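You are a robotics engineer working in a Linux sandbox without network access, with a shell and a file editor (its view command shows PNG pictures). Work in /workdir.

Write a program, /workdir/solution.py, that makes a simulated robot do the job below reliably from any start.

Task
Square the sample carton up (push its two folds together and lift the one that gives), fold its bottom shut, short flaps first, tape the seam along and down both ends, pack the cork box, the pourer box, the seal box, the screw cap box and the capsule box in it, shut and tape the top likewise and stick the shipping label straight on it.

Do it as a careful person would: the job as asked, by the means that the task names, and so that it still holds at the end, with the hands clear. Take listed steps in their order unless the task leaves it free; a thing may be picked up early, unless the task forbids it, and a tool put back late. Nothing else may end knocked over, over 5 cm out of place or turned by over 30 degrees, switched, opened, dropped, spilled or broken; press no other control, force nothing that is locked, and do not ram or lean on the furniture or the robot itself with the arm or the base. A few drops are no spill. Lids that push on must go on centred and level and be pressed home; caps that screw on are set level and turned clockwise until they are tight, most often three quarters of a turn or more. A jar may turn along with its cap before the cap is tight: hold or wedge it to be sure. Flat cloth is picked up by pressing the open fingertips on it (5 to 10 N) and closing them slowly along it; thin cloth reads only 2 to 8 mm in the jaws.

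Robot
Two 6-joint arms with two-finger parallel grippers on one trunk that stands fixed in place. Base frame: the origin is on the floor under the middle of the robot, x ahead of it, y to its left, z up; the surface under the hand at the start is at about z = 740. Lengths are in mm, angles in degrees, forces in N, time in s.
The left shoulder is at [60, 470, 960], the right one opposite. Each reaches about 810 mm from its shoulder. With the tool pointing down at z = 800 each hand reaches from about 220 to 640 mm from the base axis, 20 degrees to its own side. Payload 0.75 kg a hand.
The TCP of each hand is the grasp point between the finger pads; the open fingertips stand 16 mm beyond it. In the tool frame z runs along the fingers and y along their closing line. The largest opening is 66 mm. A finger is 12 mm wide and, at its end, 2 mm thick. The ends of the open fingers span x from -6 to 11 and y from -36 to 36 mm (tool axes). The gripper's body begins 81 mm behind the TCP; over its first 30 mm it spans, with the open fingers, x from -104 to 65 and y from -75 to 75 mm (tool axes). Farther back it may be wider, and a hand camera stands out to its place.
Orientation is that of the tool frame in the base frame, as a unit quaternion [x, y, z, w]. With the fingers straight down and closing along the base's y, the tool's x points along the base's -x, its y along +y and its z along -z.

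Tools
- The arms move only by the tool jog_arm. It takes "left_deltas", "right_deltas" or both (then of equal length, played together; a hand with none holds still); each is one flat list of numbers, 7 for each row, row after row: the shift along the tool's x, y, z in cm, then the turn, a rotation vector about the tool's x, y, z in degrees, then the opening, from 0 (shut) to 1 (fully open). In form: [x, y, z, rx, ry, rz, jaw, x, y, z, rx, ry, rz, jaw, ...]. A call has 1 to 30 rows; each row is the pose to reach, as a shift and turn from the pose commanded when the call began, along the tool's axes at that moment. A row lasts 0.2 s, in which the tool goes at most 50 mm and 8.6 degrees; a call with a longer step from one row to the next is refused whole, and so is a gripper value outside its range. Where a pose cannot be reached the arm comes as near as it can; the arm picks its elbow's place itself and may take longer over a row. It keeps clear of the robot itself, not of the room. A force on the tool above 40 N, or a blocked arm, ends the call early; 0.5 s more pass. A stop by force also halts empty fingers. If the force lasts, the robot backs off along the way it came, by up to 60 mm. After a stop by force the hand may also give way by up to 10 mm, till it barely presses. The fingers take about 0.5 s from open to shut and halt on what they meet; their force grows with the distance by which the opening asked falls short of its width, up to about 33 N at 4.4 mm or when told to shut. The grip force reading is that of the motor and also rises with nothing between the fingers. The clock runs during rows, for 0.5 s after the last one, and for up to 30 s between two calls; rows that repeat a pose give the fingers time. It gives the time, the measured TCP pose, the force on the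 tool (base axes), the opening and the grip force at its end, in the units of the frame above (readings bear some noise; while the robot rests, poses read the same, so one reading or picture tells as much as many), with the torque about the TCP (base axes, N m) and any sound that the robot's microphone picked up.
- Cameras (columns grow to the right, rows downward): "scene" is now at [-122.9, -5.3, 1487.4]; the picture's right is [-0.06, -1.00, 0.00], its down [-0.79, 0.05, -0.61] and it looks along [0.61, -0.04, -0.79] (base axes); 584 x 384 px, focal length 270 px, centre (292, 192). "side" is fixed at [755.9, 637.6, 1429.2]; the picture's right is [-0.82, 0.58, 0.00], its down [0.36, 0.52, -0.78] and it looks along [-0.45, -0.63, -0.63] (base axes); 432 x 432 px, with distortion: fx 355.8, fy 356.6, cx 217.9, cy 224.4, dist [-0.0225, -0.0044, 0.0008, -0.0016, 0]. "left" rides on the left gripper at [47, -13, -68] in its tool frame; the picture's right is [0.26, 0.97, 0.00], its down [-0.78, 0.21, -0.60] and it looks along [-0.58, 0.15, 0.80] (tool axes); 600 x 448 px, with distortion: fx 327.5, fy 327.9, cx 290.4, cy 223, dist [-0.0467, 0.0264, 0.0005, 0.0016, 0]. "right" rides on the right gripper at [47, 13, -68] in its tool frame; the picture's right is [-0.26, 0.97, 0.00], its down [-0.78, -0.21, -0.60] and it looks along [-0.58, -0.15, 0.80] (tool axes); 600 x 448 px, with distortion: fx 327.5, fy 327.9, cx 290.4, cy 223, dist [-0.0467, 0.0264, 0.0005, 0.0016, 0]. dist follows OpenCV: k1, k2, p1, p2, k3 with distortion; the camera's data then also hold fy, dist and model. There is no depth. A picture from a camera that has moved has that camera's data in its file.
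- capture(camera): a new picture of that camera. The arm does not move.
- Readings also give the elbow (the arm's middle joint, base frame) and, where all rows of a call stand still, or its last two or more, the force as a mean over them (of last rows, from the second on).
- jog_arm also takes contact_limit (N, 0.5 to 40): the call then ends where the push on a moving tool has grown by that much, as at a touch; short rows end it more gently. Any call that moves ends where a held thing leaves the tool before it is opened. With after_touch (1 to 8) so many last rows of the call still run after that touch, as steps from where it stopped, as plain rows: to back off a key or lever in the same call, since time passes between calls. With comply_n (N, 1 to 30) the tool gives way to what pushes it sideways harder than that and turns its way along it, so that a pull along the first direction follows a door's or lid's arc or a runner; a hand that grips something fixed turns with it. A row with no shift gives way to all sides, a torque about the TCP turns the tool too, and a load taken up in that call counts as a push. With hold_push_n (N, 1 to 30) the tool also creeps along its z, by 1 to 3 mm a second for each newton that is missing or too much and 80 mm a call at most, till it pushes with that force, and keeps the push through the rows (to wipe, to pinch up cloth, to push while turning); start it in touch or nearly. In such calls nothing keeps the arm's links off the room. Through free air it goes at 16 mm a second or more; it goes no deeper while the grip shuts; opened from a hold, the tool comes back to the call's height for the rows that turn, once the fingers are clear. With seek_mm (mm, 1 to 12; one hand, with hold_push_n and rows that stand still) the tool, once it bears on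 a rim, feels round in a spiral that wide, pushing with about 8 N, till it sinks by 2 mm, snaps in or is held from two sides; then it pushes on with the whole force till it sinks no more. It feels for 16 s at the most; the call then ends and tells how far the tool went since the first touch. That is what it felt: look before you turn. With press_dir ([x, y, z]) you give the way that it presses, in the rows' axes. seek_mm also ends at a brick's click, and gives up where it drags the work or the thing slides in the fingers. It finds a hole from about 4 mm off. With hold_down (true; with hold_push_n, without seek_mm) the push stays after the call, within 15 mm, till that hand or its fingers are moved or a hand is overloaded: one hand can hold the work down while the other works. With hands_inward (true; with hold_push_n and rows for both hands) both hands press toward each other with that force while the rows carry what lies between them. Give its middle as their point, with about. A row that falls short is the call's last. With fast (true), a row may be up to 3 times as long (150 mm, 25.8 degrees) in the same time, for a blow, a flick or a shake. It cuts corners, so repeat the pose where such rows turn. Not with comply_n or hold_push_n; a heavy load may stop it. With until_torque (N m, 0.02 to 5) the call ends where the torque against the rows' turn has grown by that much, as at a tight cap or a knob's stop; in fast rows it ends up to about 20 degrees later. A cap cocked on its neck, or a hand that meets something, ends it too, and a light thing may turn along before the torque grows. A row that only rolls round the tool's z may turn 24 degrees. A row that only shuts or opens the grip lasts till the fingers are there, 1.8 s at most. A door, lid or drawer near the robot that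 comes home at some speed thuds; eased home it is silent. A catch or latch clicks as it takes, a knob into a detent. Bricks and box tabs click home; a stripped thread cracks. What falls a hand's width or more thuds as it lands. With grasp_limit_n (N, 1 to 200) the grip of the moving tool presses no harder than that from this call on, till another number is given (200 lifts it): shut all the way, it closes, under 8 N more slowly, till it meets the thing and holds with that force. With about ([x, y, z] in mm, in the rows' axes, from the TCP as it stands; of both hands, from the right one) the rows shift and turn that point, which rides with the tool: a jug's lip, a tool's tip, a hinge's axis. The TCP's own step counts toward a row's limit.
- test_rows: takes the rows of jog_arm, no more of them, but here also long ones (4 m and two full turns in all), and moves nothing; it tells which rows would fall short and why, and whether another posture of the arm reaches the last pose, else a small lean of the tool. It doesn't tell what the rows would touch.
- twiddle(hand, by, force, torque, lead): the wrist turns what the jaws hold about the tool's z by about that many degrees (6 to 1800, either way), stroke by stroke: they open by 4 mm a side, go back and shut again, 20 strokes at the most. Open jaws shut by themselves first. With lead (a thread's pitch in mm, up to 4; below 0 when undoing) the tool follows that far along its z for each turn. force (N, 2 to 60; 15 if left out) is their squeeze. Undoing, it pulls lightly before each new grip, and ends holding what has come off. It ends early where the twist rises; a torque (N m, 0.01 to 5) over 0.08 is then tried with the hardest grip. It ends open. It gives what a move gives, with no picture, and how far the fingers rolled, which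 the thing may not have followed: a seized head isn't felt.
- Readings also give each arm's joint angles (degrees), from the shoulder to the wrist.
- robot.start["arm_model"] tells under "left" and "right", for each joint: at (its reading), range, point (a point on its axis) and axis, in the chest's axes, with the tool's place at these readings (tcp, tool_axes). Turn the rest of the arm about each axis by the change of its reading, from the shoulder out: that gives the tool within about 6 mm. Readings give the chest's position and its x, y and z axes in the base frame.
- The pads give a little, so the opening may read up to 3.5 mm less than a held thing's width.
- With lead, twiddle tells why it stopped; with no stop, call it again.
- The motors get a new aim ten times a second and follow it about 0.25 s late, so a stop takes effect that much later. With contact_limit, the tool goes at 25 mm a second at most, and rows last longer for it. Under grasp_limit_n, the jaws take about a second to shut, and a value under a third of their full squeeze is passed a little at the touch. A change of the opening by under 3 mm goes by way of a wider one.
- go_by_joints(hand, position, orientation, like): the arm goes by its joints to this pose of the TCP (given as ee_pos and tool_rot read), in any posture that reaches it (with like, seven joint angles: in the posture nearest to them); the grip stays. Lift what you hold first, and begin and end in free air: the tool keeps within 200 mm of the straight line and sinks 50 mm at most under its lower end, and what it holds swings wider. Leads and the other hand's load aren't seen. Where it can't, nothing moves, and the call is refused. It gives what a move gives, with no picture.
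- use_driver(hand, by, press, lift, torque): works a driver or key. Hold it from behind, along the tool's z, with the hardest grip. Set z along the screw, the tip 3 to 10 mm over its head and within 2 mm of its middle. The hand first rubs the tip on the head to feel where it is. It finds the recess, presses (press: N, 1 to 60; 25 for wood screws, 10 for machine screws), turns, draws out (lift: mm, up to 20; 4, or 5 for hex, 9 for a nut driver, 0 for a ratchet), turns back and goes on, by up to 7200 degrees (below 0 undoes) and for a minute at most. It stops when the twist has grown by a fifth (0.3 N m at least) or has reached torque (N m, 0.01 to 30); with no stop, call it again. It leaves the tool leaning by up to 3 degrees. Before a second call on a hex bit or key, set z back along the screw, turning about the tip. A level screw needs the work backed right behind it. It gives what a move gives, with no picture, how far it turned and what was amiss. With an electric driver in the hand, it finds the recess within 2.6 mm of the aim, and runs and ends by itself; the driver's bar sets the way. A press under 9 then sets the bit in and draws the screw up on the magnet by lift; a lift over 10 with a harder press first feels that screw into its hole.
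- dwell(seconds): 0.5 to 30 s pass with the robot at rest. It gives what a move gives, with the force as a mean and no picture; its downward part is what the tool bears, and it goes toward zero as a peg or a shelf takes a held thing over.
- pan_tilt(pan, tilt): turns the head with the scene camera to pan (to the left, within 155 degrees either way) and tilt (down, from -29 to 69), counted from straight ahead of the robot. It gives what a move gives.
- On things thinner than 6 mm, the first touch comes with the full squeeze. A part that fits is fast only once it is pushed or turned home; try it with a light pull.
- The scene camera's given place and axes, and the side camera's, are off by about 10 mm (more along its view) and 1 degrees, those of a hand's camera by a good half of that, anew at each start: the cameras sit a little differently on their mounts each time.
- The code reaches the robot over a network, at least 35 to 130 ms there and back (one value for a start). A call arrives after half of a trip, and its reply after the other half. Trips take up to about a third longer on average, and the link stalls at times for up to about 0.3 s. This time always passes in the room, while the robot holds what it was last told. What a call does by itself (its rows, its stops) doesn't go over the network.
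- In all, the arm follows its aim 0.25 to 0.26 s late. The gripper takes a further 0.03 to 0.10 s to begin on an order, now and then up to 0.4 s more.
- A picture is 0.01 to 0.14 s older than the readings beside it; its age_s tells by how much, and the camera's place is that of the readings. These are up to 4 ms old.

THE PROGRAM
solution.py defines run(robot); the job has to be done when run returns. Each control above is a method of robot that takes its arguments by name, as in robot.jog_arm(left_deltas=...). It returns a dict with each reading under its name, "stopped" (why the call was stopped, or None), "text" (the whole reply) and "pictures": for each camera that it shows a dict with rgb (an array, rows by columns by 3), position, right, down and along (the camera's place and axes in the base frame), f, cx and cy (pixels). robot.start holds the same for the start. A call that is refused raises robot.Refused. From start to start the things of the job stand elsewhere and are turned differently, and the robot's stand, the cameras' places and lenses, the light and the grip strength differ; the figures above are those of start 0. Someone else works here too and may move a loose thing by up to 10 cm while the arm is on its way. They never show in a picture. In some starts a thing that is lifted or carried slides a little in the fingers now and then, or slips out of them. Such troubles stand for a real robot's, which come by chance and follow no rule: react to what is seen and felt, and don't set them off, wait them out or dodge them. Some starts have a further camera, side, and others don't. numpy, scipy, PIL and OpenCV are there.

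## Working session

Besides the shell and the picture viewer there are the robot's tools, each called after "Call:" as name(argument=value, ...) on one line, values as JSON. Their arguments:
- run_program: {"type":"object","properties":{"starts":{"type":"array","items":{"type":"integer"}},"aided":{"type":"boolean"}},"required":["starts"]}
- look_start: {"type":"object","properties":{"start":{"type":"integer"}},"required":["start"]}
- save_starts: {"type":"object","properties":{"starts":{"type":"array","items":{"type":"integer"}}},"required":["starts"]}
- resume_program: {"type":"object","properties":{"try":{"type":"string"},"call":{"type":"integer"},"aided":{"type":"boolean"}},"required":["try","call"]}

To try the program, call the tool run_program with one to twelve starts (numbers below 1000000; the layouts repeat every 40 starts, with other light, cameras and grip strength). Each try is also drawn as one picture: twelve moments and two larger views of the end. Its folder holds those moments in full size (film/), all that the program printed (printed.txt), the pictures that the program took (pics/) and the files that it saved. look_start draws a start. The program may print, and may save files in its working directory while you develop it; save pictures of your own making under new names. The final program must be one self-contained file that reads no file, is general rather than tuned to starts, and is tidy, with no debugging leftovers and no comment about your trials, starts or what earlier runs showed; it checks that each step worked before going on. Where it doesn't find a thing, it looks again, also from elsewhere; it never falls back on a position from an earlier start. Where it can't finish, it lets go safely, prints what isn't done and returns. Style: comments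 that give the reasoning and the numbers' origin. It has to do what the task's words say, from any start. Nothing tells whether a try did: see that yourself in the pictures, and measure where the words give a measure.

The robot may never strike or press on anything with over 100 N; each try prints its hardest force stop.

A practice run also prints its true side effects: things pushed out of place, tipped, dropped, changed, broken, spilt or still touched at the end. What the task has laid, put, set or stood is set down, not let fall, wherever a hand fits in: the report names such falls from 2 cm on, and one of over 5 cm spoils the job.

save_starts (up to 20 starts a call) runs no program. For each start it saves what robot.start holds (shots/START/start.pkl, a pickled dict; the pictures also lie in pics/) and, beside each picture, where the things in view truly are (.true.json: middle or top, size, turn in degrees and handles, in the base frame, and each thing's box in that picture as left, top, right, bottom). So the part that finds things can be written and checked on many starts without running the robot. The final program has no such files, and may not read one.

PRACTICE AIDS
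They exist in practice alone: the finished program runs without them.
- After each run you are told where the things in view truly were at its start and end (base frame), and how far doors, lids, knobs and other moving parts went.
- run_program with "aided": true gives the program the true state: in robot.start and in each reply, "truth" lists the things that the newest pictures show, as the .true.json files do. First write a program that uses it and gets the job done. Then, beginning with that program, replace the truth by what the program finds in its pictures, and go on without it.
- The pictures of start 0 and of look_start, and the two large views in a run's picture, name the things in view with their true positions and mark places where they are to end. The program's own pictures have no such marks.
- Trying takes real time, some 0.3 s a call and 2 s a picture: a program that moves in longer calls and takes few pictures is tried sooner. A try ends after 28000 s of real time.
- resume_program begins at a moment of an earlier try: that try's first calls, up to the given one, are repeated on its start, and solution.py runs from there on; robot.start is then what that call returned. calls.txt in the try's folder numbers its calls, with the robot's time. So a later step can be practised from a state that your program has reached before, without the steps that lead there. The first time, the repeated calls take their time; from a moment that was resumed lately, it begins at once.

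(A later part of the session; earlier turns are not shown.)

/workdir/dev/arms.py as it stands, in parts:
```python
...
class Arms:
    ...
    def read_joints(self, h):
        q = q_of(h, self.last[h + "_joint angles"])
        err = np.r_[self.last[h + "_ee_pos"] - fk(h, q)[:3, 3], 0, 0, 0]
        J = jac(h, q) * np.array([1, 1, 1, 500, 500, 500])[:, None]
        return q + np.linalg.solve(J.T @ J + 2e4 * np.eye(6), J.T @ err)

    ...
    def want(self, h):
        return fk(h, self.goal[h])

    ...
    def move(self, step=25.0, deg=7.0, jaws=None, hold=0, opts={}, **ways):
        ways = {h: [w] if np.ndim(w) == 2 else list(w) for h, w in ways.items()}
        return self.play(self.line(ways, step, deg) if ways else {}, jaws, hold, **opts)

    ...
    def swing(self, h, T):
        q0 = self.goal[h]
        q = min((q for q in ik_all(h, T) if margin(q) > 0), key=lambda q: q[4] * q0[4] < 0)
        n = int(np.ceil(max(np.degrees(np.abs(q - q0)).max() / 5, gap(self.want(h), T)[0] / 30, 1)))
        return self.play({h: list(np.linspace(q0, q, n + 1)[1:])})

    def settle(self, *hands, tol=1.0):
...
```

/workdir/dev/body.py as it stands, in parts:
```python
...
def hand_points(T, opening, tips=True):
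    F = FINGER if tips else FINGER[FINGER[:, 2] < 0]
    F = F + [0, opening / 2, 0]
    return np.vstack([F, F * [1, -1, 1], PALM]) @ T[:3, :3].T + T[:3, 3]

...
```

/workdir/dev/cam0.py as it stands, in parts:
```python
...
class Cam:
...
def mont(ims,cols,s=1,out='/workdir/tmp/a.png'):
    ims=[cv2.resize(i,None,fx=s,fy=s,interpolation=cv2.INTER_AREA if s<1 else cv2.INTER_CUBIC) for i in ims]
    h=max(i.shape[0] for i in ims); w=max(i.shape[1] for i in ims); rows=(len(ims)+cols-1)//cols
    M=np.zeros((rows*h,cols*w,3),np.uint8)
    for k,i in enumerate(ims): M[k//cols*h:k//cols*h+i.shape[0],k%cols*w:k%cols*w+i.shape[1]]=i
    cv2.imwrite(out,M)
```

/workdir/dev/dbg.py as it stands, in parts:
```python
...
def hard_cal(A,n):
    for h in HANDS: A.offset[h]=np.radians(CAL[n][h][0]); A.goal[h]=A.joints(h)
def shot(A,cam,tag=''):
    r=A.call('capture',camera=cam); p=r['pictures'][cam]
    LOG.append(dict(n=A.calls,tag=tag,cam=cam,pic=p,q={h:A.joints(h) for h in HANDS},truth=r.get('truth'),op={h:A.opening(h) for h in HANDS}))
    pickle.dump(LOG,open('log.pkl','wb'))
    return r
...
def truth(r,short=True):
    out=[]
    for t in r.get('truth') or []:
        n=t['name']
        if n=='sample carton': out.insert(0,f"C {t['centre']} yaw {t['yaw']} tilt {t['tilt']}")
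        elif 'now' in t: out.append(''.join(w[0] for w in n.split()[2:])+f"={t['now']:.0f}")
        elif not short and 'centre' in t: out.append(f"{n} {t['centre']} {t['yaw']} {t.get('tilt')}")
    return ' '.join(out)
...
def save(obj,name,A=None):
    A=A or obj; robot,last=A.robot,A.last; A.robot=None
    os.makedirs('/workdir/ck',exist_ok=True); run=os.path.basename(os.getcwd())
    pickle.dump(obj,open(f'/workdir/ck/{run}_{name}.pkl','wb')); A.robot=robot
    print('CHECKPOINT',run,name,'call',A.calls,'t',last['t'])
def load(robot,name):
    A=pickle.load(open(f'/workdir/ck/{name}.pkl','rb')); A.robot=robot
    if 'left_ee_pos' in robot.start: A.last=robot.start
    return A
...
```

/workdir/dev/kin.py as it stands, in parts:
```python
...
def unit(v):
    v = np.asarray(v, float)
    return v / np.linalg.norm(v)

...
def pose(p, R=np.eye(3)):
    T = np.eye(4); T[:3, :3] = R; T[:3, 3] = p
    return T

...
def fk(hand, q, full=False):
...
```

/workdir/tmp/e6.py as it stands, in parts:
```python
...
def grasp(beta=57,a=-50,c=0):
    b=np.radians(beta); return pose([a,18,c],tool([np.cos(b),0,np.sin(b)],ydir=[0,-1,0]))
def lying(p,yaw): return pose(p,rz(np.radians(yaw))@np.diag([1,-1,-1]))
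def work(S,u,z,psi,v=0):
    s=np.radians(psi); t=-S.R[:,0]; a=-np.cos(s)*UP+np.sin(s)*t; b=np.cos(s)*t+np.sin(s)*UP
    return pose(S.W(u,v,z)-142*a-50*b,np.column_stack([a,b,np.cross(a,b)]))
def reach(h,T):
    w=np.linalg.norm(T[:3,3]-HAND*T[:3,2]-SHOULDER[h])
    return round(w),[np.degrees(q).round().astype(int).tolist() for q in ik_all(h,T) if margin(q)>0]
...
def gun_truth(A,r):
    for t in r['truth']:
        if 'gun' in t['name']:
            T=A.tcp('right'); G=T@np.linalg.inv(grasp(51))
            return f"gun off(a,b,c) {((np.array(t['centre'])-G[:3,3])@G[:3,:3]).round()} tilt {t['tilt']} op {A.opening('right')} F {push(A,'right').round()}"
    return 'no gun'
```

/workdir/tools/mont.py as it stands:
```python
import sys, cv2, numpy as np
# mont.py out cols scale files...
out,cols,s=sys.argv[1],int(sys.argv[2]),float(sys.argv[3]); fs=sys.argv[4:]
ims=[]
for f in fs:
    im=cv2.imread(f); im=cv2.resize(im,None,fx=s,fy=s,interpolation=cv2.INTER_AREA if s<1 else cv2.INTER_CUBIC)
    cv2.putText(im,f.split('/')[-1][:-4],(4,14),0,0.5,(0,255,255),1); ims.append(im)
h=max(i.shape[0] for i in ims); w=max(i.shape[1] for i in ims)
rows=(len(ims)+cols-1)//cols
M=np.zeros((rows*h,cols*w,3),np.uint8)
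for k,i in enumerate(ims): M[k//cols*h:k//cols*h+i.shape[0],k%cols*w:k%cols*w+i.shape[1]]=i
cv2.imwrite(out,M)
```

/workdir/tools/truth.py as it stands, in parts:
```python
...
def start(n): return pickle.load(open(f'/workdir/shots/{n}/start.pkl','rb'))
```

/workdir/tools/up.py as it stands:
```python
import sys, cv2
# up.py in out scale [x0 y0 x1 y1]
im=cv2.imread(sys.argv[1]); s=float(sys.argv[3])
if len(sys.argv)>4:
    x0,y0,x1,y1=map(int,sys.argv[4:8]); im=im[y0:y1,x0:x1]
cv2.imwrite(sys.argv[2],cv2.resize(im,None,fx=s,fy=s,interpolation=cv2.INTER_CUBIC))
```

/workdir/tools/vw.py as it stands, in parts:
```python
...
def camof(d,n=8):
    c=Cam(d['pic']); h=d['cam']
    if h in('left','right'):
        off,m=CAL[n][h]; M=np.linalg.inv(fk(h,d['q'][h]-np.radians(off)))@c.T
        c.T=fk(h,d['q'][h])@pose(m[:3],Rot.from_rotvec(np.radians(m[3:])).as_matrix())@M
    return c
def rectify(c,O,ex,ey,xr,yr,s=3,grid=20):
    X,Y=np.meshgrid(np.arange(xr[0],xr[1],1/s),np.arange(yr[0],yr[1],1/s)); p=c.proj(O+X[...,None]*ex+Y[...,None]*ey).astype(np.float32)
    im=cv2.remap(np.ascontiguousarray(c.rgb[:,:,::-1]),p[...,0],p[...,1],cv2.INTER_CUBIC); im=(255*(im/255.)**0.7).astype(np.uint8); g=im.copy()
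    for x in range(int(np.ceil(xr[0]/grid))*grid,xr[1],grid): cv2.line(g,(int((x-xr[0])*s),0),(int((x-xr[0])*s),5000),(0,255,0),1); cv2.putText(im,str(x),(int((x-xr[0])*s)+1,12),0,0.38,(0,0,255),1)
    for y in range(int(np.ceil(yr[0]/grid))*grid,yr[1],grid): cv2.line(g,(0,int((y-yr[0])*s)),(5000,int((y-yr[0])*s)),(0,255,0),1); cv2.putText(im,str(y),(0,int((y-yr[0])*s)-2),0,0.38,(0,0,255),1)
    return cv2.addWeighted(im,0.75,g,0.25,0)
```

Call:
resume_program(try="027_start8", call=163, aided=true)

```text
start 8: the program ran to its end; ended at 227 s after 38 calls; force stops 0; side effects: sample carton back bottom is still touched; sample carton front bottom is still touched; carton gun is still touched; picture: runs/029_start8/film.png
truly, at the start (base frame, mm): sample carton middle [445.0, -165.0, 742.0], turned -90.0 degrees; cork box middle [326.0, 32.0, 759.0], turned -162.0 degrees; sample carton inside top [400.0, -165.0, 828.0], turned -90.0 degrees; pourer box middle [420.0, 50.0, 760.0], turned -93.0 degrees; seal box middle [342.0, 160.0, 757.0], turned -141.0 degrees; screw cap box middle [372.0, 253.0, 758.0], turned -11.0 degrees; capsule box middle [498.0, 204.0, 760.0], turned -21.0 degrees; shipping label middle [605.0, 60.0, 815.0], turned -90.0 degrees; sample carton left bottom flap middle [355.0, -130.0, 749.0], turned to 0.0 degrees (shut 90.0, open 0.0); sample carton front bottom flap middle [351.0, -165.0, 742.0], turned to 0.0 degrees (shut 90.0, open 0.0); sample carton left wall middle [445.0, -130.0, 749.0], turned to 2.0 degrees (shut 90.0, open 0.0); sample carton left top flap middle [535.0, -130.0, 749.0], turned to 0.0 degrees (shut 90.0, open 0.0); sample carton back bottom flap middle [351.0, -335.0, 752.0],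 turned to 0.0 degrees (shut 90.0, open 0.0); sample carton front top flap middle [539.0, -165.0, 742.0], turned to 0.0 degrees (shut 90.0, open 0.0); sample carton back wall middle [445.0, -335.0, 752.0], turned to 178.0 degrees (shut 90.0, open 0.0); sample carton right bottom flap middle [355.0, -370.0, 745.0], turned to -0.0 degrees (shut 90.0, open 0.0)
truly, at the end (base frame, mm): sample carton middle [308.0, -90.0, 878.0], turned -110.0 degrees; cork box middle [322.0, 53.0, 759.0], turned -155.0 degrees; sample carton inside top [390.0, -119.0, 923.0], turned -110.0 degrees; pourer box middle [424.0, 74.0, 760.0], turned -90.0 degrees; seal box middle [342.0, 160.0, 757.0], turned -141.0 degrees; screw cap box middle [372.0, 253.0, 758.0], turned -11.0 degrees; capsule box middle [498.0, 204.0, 760.0], turned -21.0 degrees; shipping label middle [605.0, 60.0, 815.0], turned -90.0 degrees; sample carton left bottom flap middle [417.0, -45.0, 924.0], turned to 90.0 degrees (shut 90.0, open 0.0); sample carton left wall middle [432.0, -5.0, 876.0], turned to 89.9 degrees (shut 90.0, open 0.0); red tape gun middle [350.0, -255.0, 1071.0], turned -117.0 degrees; sample carton back bottom flap middle [431.0, -134.0, 929.0], turned to 89.1 degrees (shut 90.0, open 0.0); sample carton front bottom flap middle [349.0, -104.0, 928.0], turned to 90.3 degrees (shut 90.0, open 0.0); sample carton back wall middle [471.0, -150.0, 878.0], turned to 90.1 degrees (shut 90.0, open 0.0); sample carton right bottom flap middle [363.0, -193.0, 926.0], turned to 90.0 degrees (shut 90.0, open 0.0); sample carton back top flap middle [470.0, -151.0, 784.0], turned to 1.3 degrees (shut 90.0, open 0.0)
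truly, parts that move: sample carton left bottom flap turns from 90 (shut) to 0 (open) degrees: 0 at the start, 0 to 90 on the way, 90 at the end; sample carton front bottom flap turns from 90 (shut) to 0 (open) degrees: 0 at the start, 0 to 90.3 on the way, 90.3 at the end; sample carton left wall turns from 90 (shut) to 0 (open) degrees: 2 at the start, 2 to 89.9 on the way, 89.9 at the end; sample carton left top flap turns from 90 (shut) to 0 (open) degrees: 0 at the start, 0 to 0 on the way, 0 at the end; sample carton back bottom flap turns from 90 (shut) to 0 (open) degrees: 0 at the start, 0 to 89.4 on the way, 89.1 at the end; sample carton front top flap turns from 90 (shut) to 0 (open) degrees: 0 at the start, 0 to 1 on the way, 0.9 at the end; sample carton back wall turns from 90 (shut) to 0 (open) degrees: 178 at the start, 90.1 to 178 on the way, 90.1 at the end; sample carton right bottom flap turns from 90 (shut) to 0 (open) degrees: -0 at the start, -0 to 90 on the way, 90 at the end
174 up gun off(a,b,c) [ 4.  3. -0.] tilt 94 op 21.7 F [ 1. -2.  1.] [ 3. -2.  5.] 1.4d C [307.0, -91.0, 876.0] yaw -110.0 tilt 90 []
180 pre gun off(a,b,c) [6. 3. 0.] tilt 92 op 21.7 F [-0.  0. -1.] [-0.  0. -2.] 0.4d C [307.0, -91.0, 876.0] yaw -110.0 tilt 90 []
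CHECKPOINT 029_start8 pre call 180 t 212.1
183 (135, 130) gun off(a,b,c) [ 6.  3. -0.] tilt 92 op 21.7 F [ 2. -0.  0.] [-0. -2.  0.] 0.7d C [307.0, -91.0, 876.0] yaw -110.0 tilt 90 []
186 (120, 130) gun off(a,b,c) [5. 1. 1.] tilt 92 op 22.0 F [ 3. -1.  1.] [ 0. -5.  1.] 2.0d C [307.0, -91.0, 876.0] yaw -110.0 tilt 90 []
189 (120, 160) gun off(a,b,c) [4. 1. 1.] tilt 91 op 22.0 F [ 3. -1.  0.] [-1. -4. -2.] 2.2d C [307.0, -91.0, 876.0] yaw -110.0 tilt 90 []
192 (122, 185) gun off(a,b,c) [4. 1. 1.] tilt 91 op 22.0 F [ 2. -2.  2.] [-1. -3. -1.] 1.9d C [307.0, -91.0, 876.0] yaw -110.0 tilt 90 []
195 (110, 197) gun off(a,b,c) [ 5. -1.  1.] tilt 91 op 22.6 F [ 4. -2.  0.] [-1. -5. -3.] 2.5d C [307.0, -91.0, 876.0] yaw -110.0 tilt 90 []
call 196 None ['heard: rip']
198 (90, 192) gun off(a,b,c) [ 3. -5.  0.] tilt 91 op 24.2 F [ 2. -4.  1.] [ 2. -8.  0.] 3.3d C [307.0, -91.0, 876.0] yaw -110.0 tilt 90 []
201 (50, 192) gun off(a,b,c) [ -0. -14.  -1.] tilt 84 op 27.9 F [ 4. -5.  0.] [  6. -12.   1.] 4.4d C [308.0, -90.0, 878.0] yaw -110.0 tilt 90 []
CHECKPOINT 029_start8 end call 201 t 226.6
```

```bash
cd /workdir; P=runs/029_start8/pics; rm -f tmp/c_*; for f in $(ls $P/*_scene.png | tail -8| sed -n '1p;3p;6p;7p;8p'); do python3 tools/up.py $f tmp/c_$(basename $f) 2.5 300 20 500 200; done;  python3 tools/up.py $(ls $P/*_side.png | tail -1) tmp/c_999.png 2 80 120 330 345; python3 tools/mont.py tmp/a.png 3 1 tmp/c_*.png
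```

```text
(no output)
```

View /workdir/tmp/a.png

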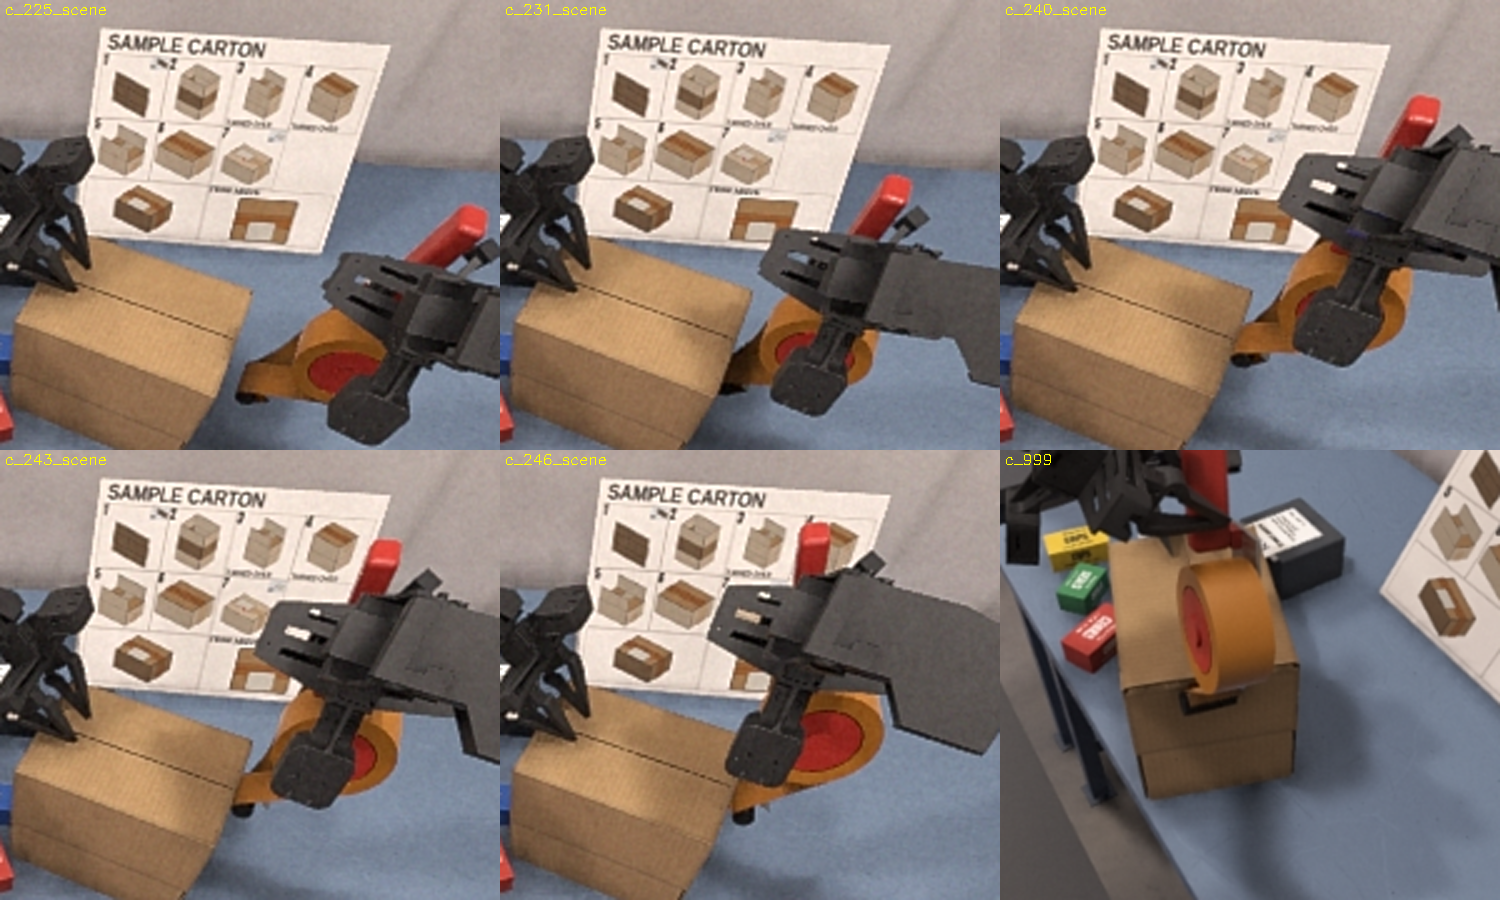

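```bash
cd /workdir; P=runs/029_start8/pics; rm -f tmp/c_*; for f in $(ls $P/*_side.png | tail -9| sed -n '2p;3p;4p;5p;6p;8p'); do python3 tools/up.py $f tmp/c_$(basename $f) 3 90 200 250 340; done;  python3 tools/up.py $(ls $P/*_left.png | tail -1) tmp/c_998.png 0.9; python3 tools/up.py $(ls $P/*_right.png | tail -1) tmp/c_999.png 0.9; python3 tools/up.py $(ls $P/*_scene.png | tail -8 | head -1) tmp/c_997.png 8 385 140 445 192;python3 tools/mont.py tmp/a.png 3 1 tmp/c_*.png
```

```text
(no output)
```

View /workdir/tmp/a.png

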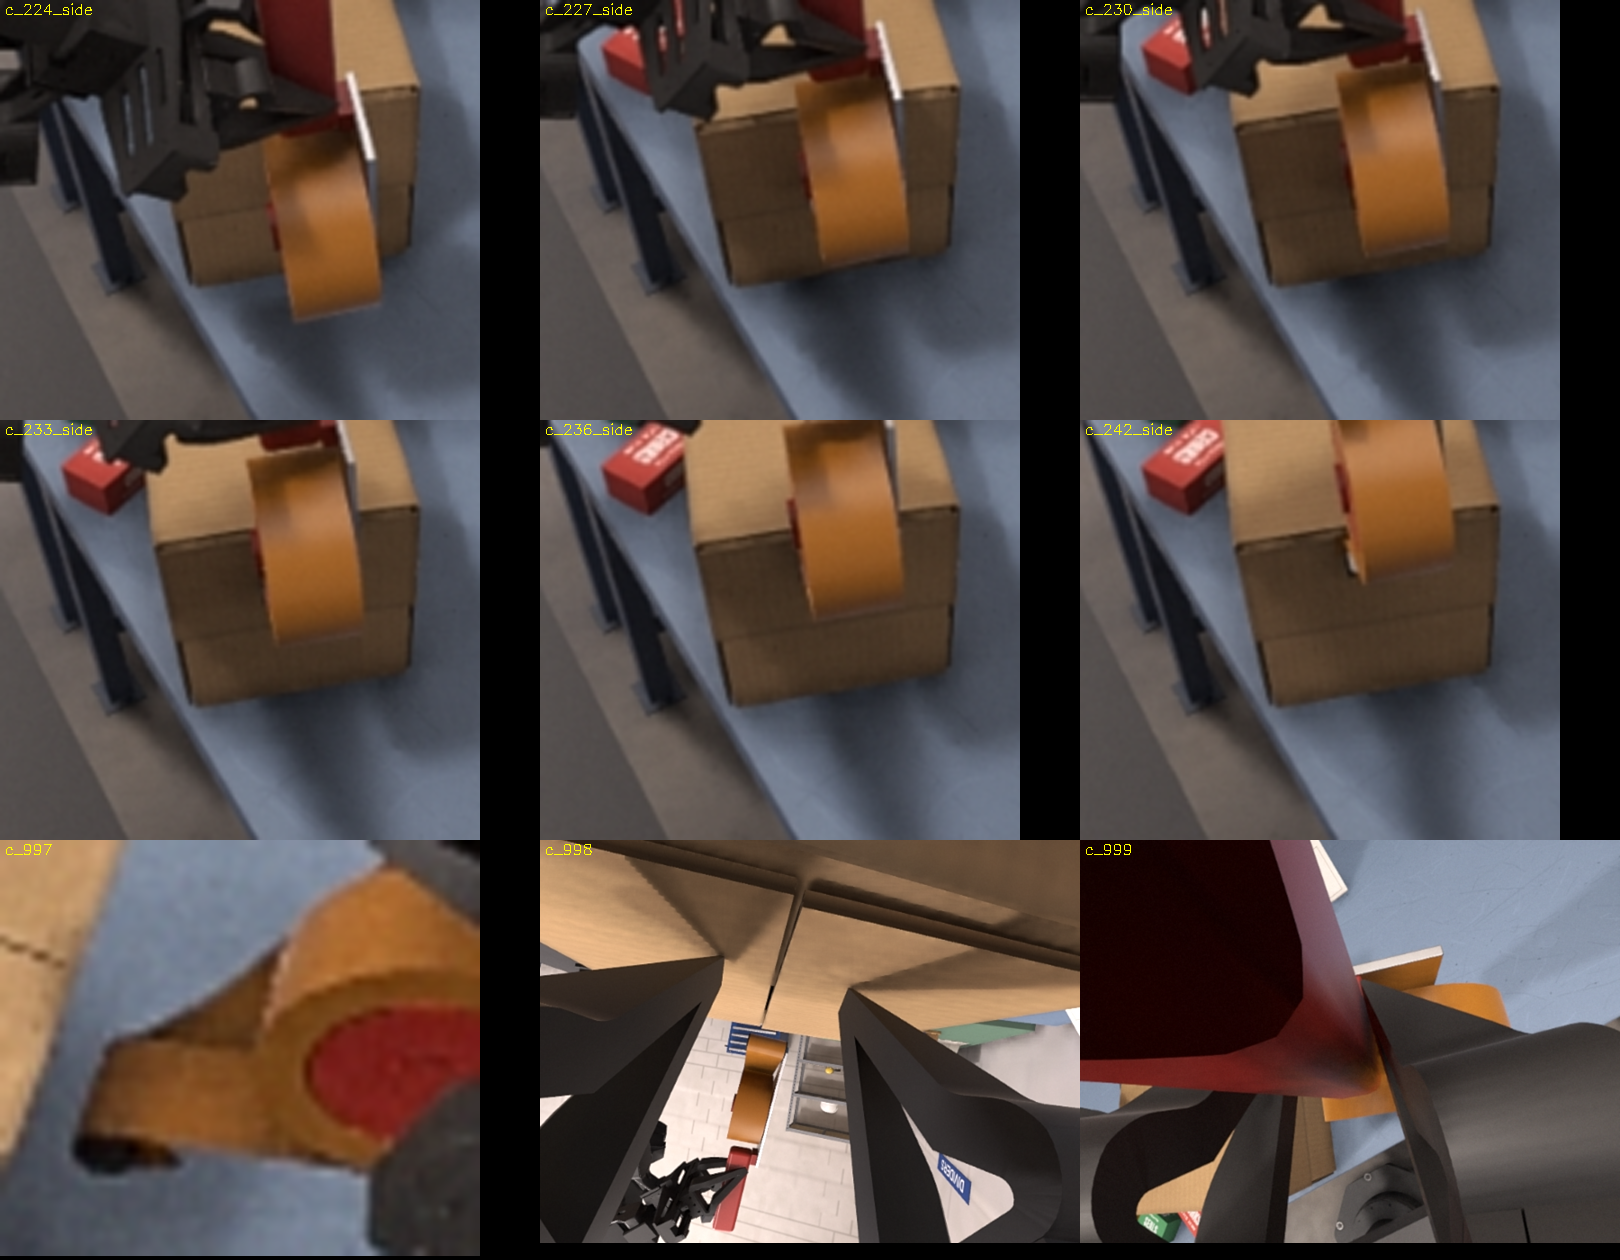

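```bash
cd /workdir; cat >> tmp/e6.py <<'E'
def tp(A,tag,cams=('scene',)):
    for c in cams: r=shot(A,c,tag)
    print(A.calls,tag,gun_truth(A,r),(A.tcp('right')[:3,3]-A.want('right')[:3,3]).round(),f"{gap(A.tcp('right'),A.want('right'))[1]:.1f}d",truth(r)[:36],[t for t in r['truth'] if 'tape' in t['name'] and 'gun' not in t['name']] or '')
E
cat > solution.py <<'E'
import sys; sys.path[:0]=['/workdir/dev','/workdir/tmp']
from e6 import *
def run(robot):
    A=load(robot,'029_start8_pre'); A.calls=180
    g=pose([-6,-2,0])@grasp(51); S=Up((389,-121),-110)
    for u,z,psi in ((150,130,25),(130,130,25),(118,130,25),(106,130,25),(106,150,25),(106,170,25),(150,175,25),(175,180,25)):
        s=A.move(right=work(S,u,z,psi)@g,step=5); tp(A,(u,z),('side','scene'))
        if s: break
    save(A,'end')
E
```

```text
(no output)
```

Call:
resume_program(try="029_start8", call=180, aided=true)

```text
start 8: the program ran to its end; ended at 228 s after 24 calls; force stops 0; side effects: sample carton back bottom is still touched; sample carton front bottom is still touched; carton gun is still touched; picture: runs/030_start8/film.png
truly, at the start (base frame, mm): sample carton middle [445.0, -165.0, 742.0], turned -90.0 degrees; cork box middle [326.0, 32.0, 759.0], turned -162.0 degrees; sample carton inside top [400.0, -165.0, 828.0], turned -90.0 degrees; pourer box middle [420.0, 50.0, 760.0], turned -93.0 degrees; seal box middle [342.0, 160.0, 757.0], turned -141.0 degrees; screw cap box middle [372.0, 253.0, 758.0], turned -11.0 degrees; capsule box middle [498.0, 204.0, 760.0], turned -21.0 degrees; shipping label middle [605.0, 60.0, 815.0], turned -90.0 degrees; sample carton left bottom flap middle [355.0, -130.0, 749.0], turned to 0.0 degrees (shut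 90.0, open 0.0); sample carton front bottom flap middle [351.0, -165.0, 742.0], turned to 0.0 degrees (shut 90.0, open 0.0); sample carton left wall middle [445.0, -130.0, 749.0], turned to 2.0 degrees (shut 90.0, open 0.0); sample carton left top flap middle [535.0, -130.0, 749.0], turned to 0.0 degrees (shut 90.0, open 0.0); sample carton back bottom flap middle [351.0, -335.0, 752.0], turned to 0.0 degrees (shut 90.0, open 0.0); sample carton front top flap middle [539.0, -165.0, 742.0], turned to 0.0 degrees (shut 90.0, open 0.0); sample carton back wall middle [445.0, -335.0, 752.0], turned to 178.0 degrees (shut 90.0, open 0.0); sample carton right bottom flap middle [355.0, -370.0, 745.0], turned to -0.0 degrees (shut 90.0, open 0.0)
truly, at the end (base frame, mm): sample carton middle [307.0, -91.0, 876.0], turned -110.0 degrees; cork box middle [322.0, 53.0, 759.0], turned -155.0 degrees; sample carton inside top [389.0, -121.0, 921.0], turned -110.0 degrees; pourer box middle [424.0, 74.0, 760.0], turned -90.0 degrees; seal box middle [342.0, 160.0, 757.0], turned -141.0 degrees; screw cap box middle [372.0, 253.0, 758.0], turned -11.0 degrees; capsule box middle [498.0, 204.0, 760.0], turned -21.0 degrees; shipping label middle [605.0, 60.0, 815.0], turned -90.0 degrees; sample carton left bottom flap middle [416.0, -48.0, 923.0], turned to 90.0 degrees (shut 90.0, open 0.0); sample carton left wall middle [431.0, -7.0, 876.0], turned to 89.9 degrees (shut 90.0, open 0.0); red tape gun middle [291.0, -382.0, 1026.0], turned 65.0 degrees; sample carton back bottom flap middle [430.0, -137.0, 928.0], turned to 89.1 degrees (shut 90.0, open 0.0); sample carton front bottom flap middle [348.0, -106.0, 927.0], turned to 90.3 degrees (shut 90.0, open 0.0); sample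 carton back wall middle [470.0, -152.0, 876.0], turned to 90.1 degrees (shut 90.0, open 0.0); sample carton right bottom flap middle [362.0, -195.0, 923.0], turned to 90.0 degrees (shut 90.0, open 0.0); sample carton back top flap middle [469.0, -151.0, 783.0], turned to 1.3 degrees (shut 90.0, open 0.0)
truly, parts that move: sample carton left bottom flap turns from 90 (shut) to 0 (open) degrees: 0 at the start, 0 to 90 on the way, 90 at the end; sample carton front bottom flap turns from 90 (shut) to 0 (open) degrees: 0 at the start, 0 to 90.3 on the way, 90.3 at the end; sample carton left wall turns from 90 (shut) to 0 (open) degrees: 2 at the start, 2 to 89.9 on the way, 89.9 at the end; sample carton left top flap turns from 90 (shut) to 0 (open) degrees: 0 at the start, 0 to 0 on the way, 0 at the end; sample carton back bottom flap turns from 90 (shut) to 0 (open) degrees: 0 at the start, 0 to 89.4 on the way, 89.1 at the end; sample carton front top flap turns from 90 (shut) to 0 (open) degrees: 0 at the start, 0 to 1 on the way, 1 at the end; sample carton back wall turns from 90 (shut) to 0 (open) degrees: 178 at the start, 90.1 to 178 on the way, 90.1 at the end; sample carton right bottom flap turns from 90 (shut) to 0 (open) degrees: -0 at the start, -0 to 90 on the way, 90 at the end
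183 (150, 130) gun off(a,b,c) [5. 2. 1.] tilt 92 op 21.7 F [-3.  0.  2.] [-1.  1.  2.] 0.4d C [307.0, -91.0, 876.0] yaw -110.0 t 
186 (130, 130) gun off(a,b,c) [ 5.  2. -0.] tilt 92 op 21.7 F [ 3. -1.  1.] [ 1. -1.  2.] 1.1d C [307.0, -91.0, 876.0] yaw -110.0 t 
189 (118, 130) gun off(a,b,c) [ 6. -0.  0.] tilt 93 op 22.0 F [ 2. -3.  2.] [ 1. -4.  2.] 2.2d C [307.0, -91.0, 876.0] yaw -110.0 t 
192 (106, 130) gun off(a,b,c) [ 5. -3.  0.] tilt 93 op 22.9 F [ 7. -3.  1.] [ 2. -5.  2.] 2.7d C [307.0, -91.0, 876.0] yaw -110.0 t 
195 (106, 150) gun off(a,b,c) [ 4. -4.  1.] tilt 92 op 23.2 F [ 3. -3.  2.] [-0. -4. -1.] 1.8d C [307.0, -91.0, 876.0] yaw -110.0 t 
198 (106, 170) gun off(a,b,c) [ 3. -4. -0.] tilt 92 op 23.2 F [ 1. -3.  3.] [-1. -4.  0.] 1.7d C [307.0, -91.0, 876.0] yaw -110.0 t 
201 (150, 175) gun off(a,b,c) [7. 1. 0.] tilt 91 op 22.0 F [-3. -0.  2.] [-3.  1. -0.] 1.3d C [307.0, -91.0, 876.0] yaw -110.0 t 
204 (175, 180) gun off(a,b,c) [7. 2. 1.] tilt 92 op 22.0 F [-2.  0.  1.] [-2.  2. -1.] 1.3d C [307.0, -91.0, 876.0] yaw -110.0 t 
CHECKPOINT 030_start8 end call 204 t 227.7
```

```bash
cd /workdir; P=$(ls -d runs/* | tail -1)/pics; rm -f tmp/c_*; for f in $(ls $P/*_scene.png | tail -8| sed -n '1p;4p;6p;7p;8p'); do python3 tools/up.py $f tmp/c_$(basename $f) 5 370 110 470 200; done;  python3 tools/up.py $(ls $P/*_side.png | tail -1) tmp/c_999.png 3 90 220 250 370; python3 tools/mont.py tmp/a.png 3 1 tmp/c_*.png
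```

```text
(no output)
```

View /workdir/tmp/a.png

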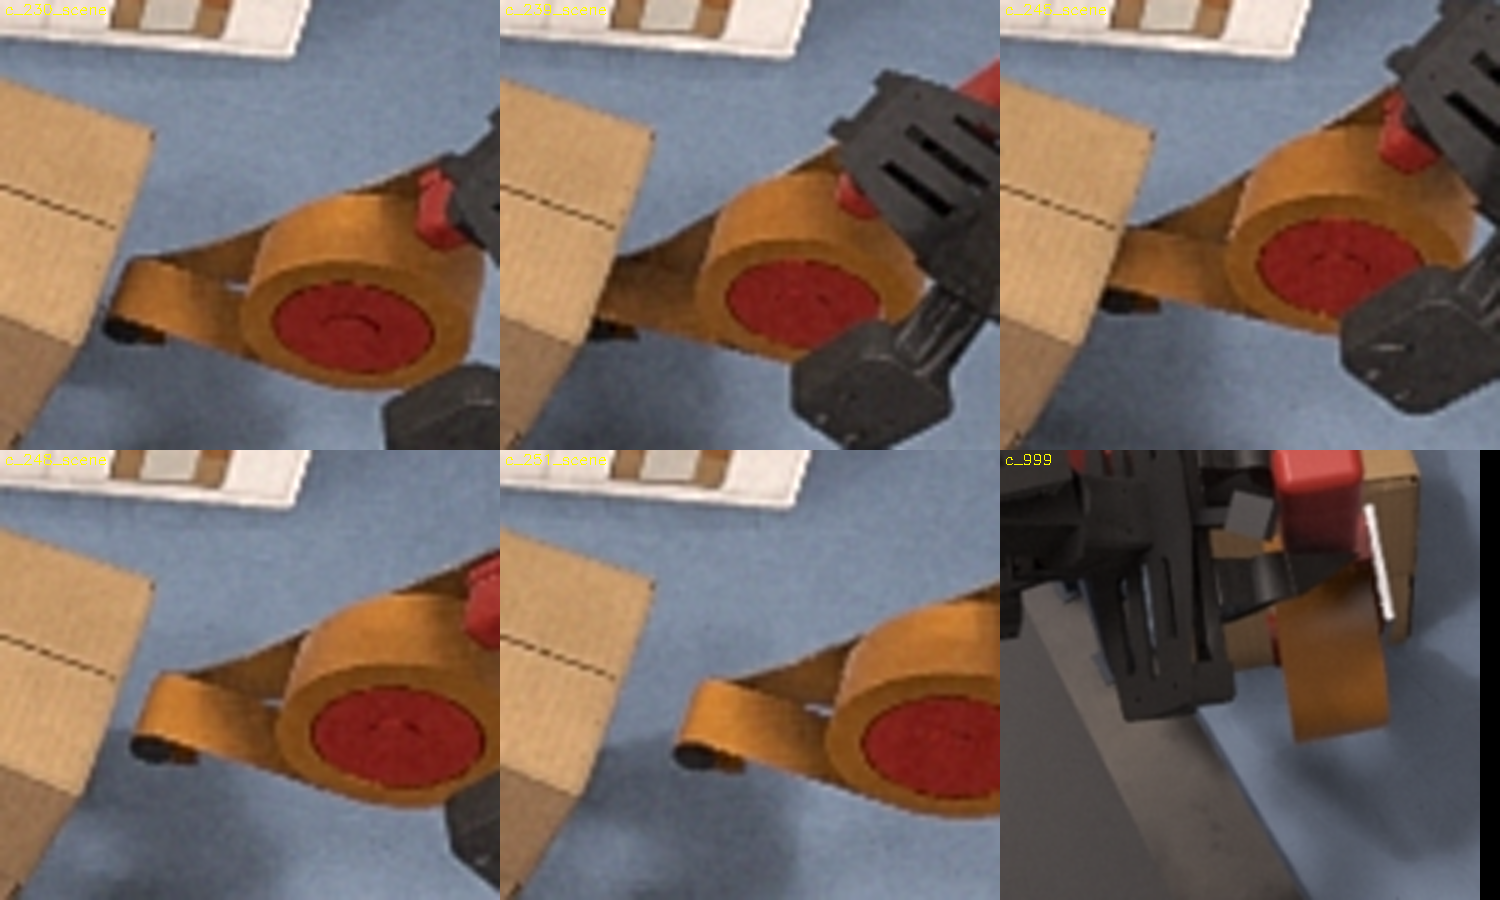

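```bash
cd /workdir; cat tools/vw.py; ls runs/004_start8/pics runs/003_start0/pics runs/004_start26/pics | grep right.png | tr '\n' ' '; python3 tools/mont.py tmp/a.png 5 0.5 $(ls runs/003_start0/pics/*right.png runs/004_start8/pics/*right.png | head -30)
```

```text
import sys,pickle; sys.path[:0]=['/workdir/dev']
from cam0 import *
from dbg import CAL
def camof(d,n=8):
    c=Cam(d['pic']); h=d['cam']
    if h in('left','right'):
        off,m=CAL[n][h]; M=np.linalg.inv(fk(h,d['q'][h]-np.radians(off)))@c.T
        c.T=fk(h,d['q'][h])@pose(m[:3],Rot.from_rotvec(np.radians(m[3:])).as_matrix())@M
    return c
def rectify(c,O,ex,ey,xr,yr,s=3,grid=20):
    X,Y=np.meshgrid(np.arange(xr[0],xr[1],1/s),np.arange(yr[0],yr[1],1/s)); p=c.proj(O+X[...,None]*ex+Y[...,None]*ey).astype(np.float32)
    im=cv2.remap(np.ascontiguousarray(c.rgb[:,:,::-1]),p[...,0],p[...,1],cv2.INTER_CUBIC); im=(255*(im/255.)**0.7).astype(np.uint8); g=im.copy()
    for x in range(int(np.ceil(xr[0]/grid))*grid,xr[1],grid): cv2.line(g,(int((x-xr[0])*s),0),(int((x-xr[0])*s),5000),(0,255,0),1); cv2.putText(im,str(x),(int((x-xr[0])*s)+1,12),0,0.38,(0,0,255),1)
    for y in range(int(np.ceil(yr[0]/grid))*grid,yr[1],grid): cv2.line(g,(0,int((y-yr[0])*s)),(5000,int((y-yr[0])*s)),(0,255,0),1); cv2.putText(im,str(y),(0,int((y-yr[0])*s)-2),0,0.38,(0,0,255),1)
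    return cv2.addWeighted(im,0.75,g,0.25,0)
000_right.png 004_right.png 006_right.png 009_right.png 011_right.png 013_right.png 000_right.png 004_right.png 008_right.png 012_right.png 015_right.png 019_right.png 022_right.png 026_right.png 029_right.png 033_right.png 036_right.png 040_right.png 043_right.png 047_right.png 050_right.png 055_right.png 058_right.png 063_right.png 067_right.png 070_right.png 074_right.png 077_right.png 081_right.png 085_right.png 088_right.png 000_right.png 004_right.png 008_right.png 012_right.png 015_right.png 019_right.png 022_right.png 026_right.png 029_right.png 033_right.png 036_right.png 040_right.png 043_right.png 047_right.png 051_right.png 055_right.png 058_right.png 063_right.png 067_right.png 070_right.png 074_right.png 078_right.png 081_right.png 085_right.png 088_right.png 
```

View /workdir/tmp/a.png

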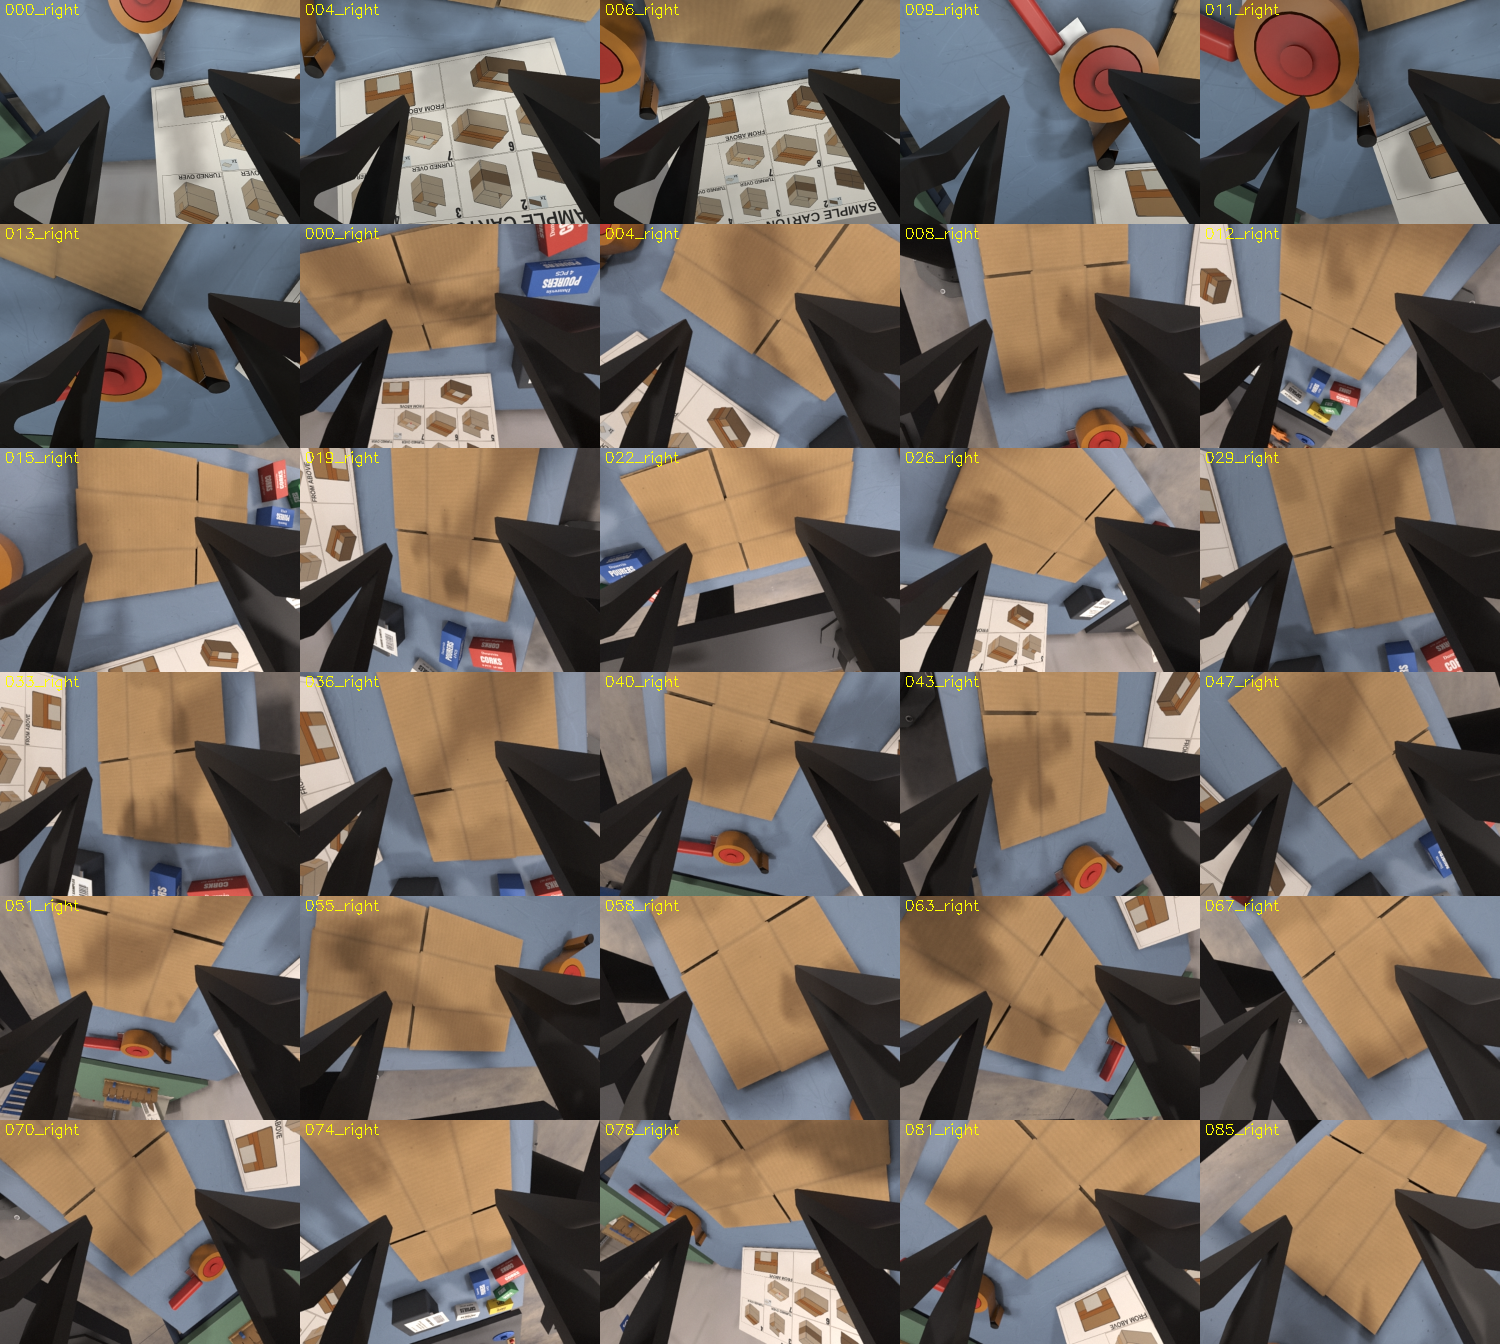

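```bash
cd /workdir; cat > solution.py <<'E'
import sys; sys.path[:0]=['/workdir/dev','/workdir/tmp']
from e6 import *
from cam0 import Cam
def run(robot):
    A=Arms(robot); hard_cal(A,8)
    M=np.linalg.inv(fk('right',A.read_joints('right')))@Cam(robot.start['pictures']['right']).T
    G=lying([474,-606,769],10); P=lambda a,b,c:(G@[a,b,c,1])[:3]
    for eye,at in (((132,36,-150),(105,36,0)),((90,-60,-130),(105,30,0)),((60,130,-140),(100,50,0)),((60,10,-200),(30,10,0))):
        z=unit(P(*at)-P(*eye)); x=unit(np.cross(G[:3,0],z)); C=pose(P(*eye),np.column_stack([x,np.cross(z,x),z])); T=C@np.linalg.inv(M)
        print(reach('right',T),hand_points(T,66)[:,2].min())
        try: A.swing('right',T); A.settle('right'); shot(A,'right')
        except Exception as e: print(e)
E
```

```text
(no output)
```

Call:
run_program(starts=[8], aided=true)

```text
start 8: the program ran to its end; ended at 7 s after 5 calls; force stops 0; side effects: none; picture: runs/031_start8/film.png
truly, at the start (base frame, mm): sample carton middle [445.0, -165.0, 742.0], turned -90.0 degrees; cork box middle [326.0, 32.0, 759.0], turned -162.0 degrees; sample carton inside top [400.0, -165.0, 828.0], turned -90.0 degrees; pourer box middle [420.0, 50.0, 760.0], turned -93.0 degrees; seal box middle [342.0, 160.0, 757.0], turned -141.0 degrees; screw cap box middle [372.0, 253.0, 758.0], turned -11.0 degrees; capsule box middle [498.0, 204.0, 760.0], turned -21.0 degrees; shipping label middle [605.0, 60.0, 815.0], turned -90.0 degrees; sample carton left bottom flap middle [355.0, -130.0, 749.0], turned to 0.0 degrees (shut 90.0, open 0.0); sample carton front bottom flap middle [351.0, -165.0, 742.0], turned to 0.0 degrees (shut 90.0, open 0.0); sample carton left wall middle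 [445.0, -130.0, 749.0], turned to 2.0 degrees (shut 90.0, open 0.0); sample carton left top flap middle [535.0, -130.0, 749.0], turned to 0.0 degrees (shut 90.0, open 0.0); sample carton back bottom flap middle [351.0, -335.0, 752.0], turned to 0.0 degrees (shut 90.0, open 0.0); sample carton front top flap middle [539.0, -165.0, 742.0], turned to 0.0 degrees (shut 90.0, open 0.0); sample carton back wall middle [445.0, -335.0, 752.0], turned to 178.0 degrees (shut 90.0, open 0.0); sample carton right bottom flap middle [355.0, -370.0, 745.0], turned to -0.0 degrees (shut 90.0, open 0.0)
truly, at the end (base frame, mm): sample carton middle [445.0, -165.0, 742.0], turned -90.0 degrees; cork box middle [326.0, 32.0, 759.0], turned -162.0 degrees; sample carton inside top [400.0, -165.0, 828.0], turned -90.0 degrees; pourer box middle [420.0, 50.0, 760.0], turned -93.0 degrees; seal box middle [342.0, 160.0, 757.0], turned -141.0 degrees; screw cap box middle [372.0, 253.0, 758.0], turned -11.0 degrees; capsule box middle [498.0, 204.0, 760.0], turned -21.0 degrees; shipping label middle [605.0, 60.0, 815.0], turned -90.0 degrees; red tape gun middle [474.0, -606.0, 769.0], turned 10.0 degrees; sample carton right wall middle [445.0, -370.0, 745.0], turned to 2.0 degrees (shut 90.0, open 0.0); sample carton back top flap middle [539.0, -335.0, 752.0], turned to 0.0 degrees (shut 90.0, open 0.0); sample carton back wall middle [445.0, -335.0, 752.0], turned to 178.0 degrees (shut 90.0, open 0.0); sample carton right bottom flap middle [355.0, -370.0, 745.0], turned to -0.0 degrees (shut 90.0, open 0.0); sample carton back bottom flap middle [351.0, -335.0, 752.0], turned to 0.0 degrees (shut 90.0, open 0.0); label feeder middle [631.0, 60.0, 777.0], turned -90.0 degrees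; sample carton left bottom flap middle [355.0, -130.0, 749.0], turned to 0.0 degrees (shut 90.0, open 0.0)
truly, parts that move: sample carton left bottom flap turns from 90 (shut) to 0 (open) degrees: 0 at the start, 0 to 0 on the way, 0 at the end; sample carton front bottom flap turns from 90 (shut) to 0 (open) degrees: 0 at the start, 0 to 0 on the way, 0 at the end; sample carton left wall turns from 90 (shut) to 0 (open) degrees: 2 at the start, 2 to 2 on the way, 2 at the end; sample carton left top flap turns from 90 (shut) to 0 (open) degrees: 0 at the start, 0 to 0 on the way, 0 at the end; sample carton back bottom flap turns from 90 (shut) to 0 (open) degrees: 0 at the start, 0 to 0 on the way, 0 at the end; sample carton front top flap turns from 90 (shut) to 0 (open) degrees: 0 at the start, 0 to 0 on the way, 0 at the end; sample carton back wall turns from 90 (shut) to 0 (open) degrees: 178 at the start, 178 to 178 on the way, 178 at the end; sample carton right bottom flap turns from 90 (shut) to 0 (open) degrees: -0 at the start, -0 to -0 on the way, -0 at the end
(690, []) 816.0766011295877
min() iterable argument is empty
(593, [[1, 66, 35, -36, 107, -16]]) 801.6881278322196
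(666, []) 805.1146832489492
min() iterable argument is empty
(616, []) 866.1265552100045
min() iterable argument is empty
```

```bash
cd /workdir; cat > tmp/v.py <<'E'
import sys,glob; sys.path[:0]=['/workdir/tools','/workdir/tmp']
from vw import *
L=pickle.load(open(sorted(glob.glob('/workdir/runs/*'))[-1]+'/log.pkl','rb'))
R=rz(np.radians(10)); ims=[]
for d in L:
    ims.append((255*(d['pic']['rgb'][:,:,::-1]/255.)**.7).astype(np.uint8))
ims.append(rectify(camof(L[0]),np.array([474,-606,793.]),R[:,0],-R[:,1],(60,180),(-15,75),5,10))
ims.append(rectify(camof(L[0]),np.array([474,-606,743.]),R[:,0],-R[:,1],(60,180),(-15,75),5,10))
mont(ims,3,.9)
E
python3 tmp/v.py
```

```text
(no output)
```

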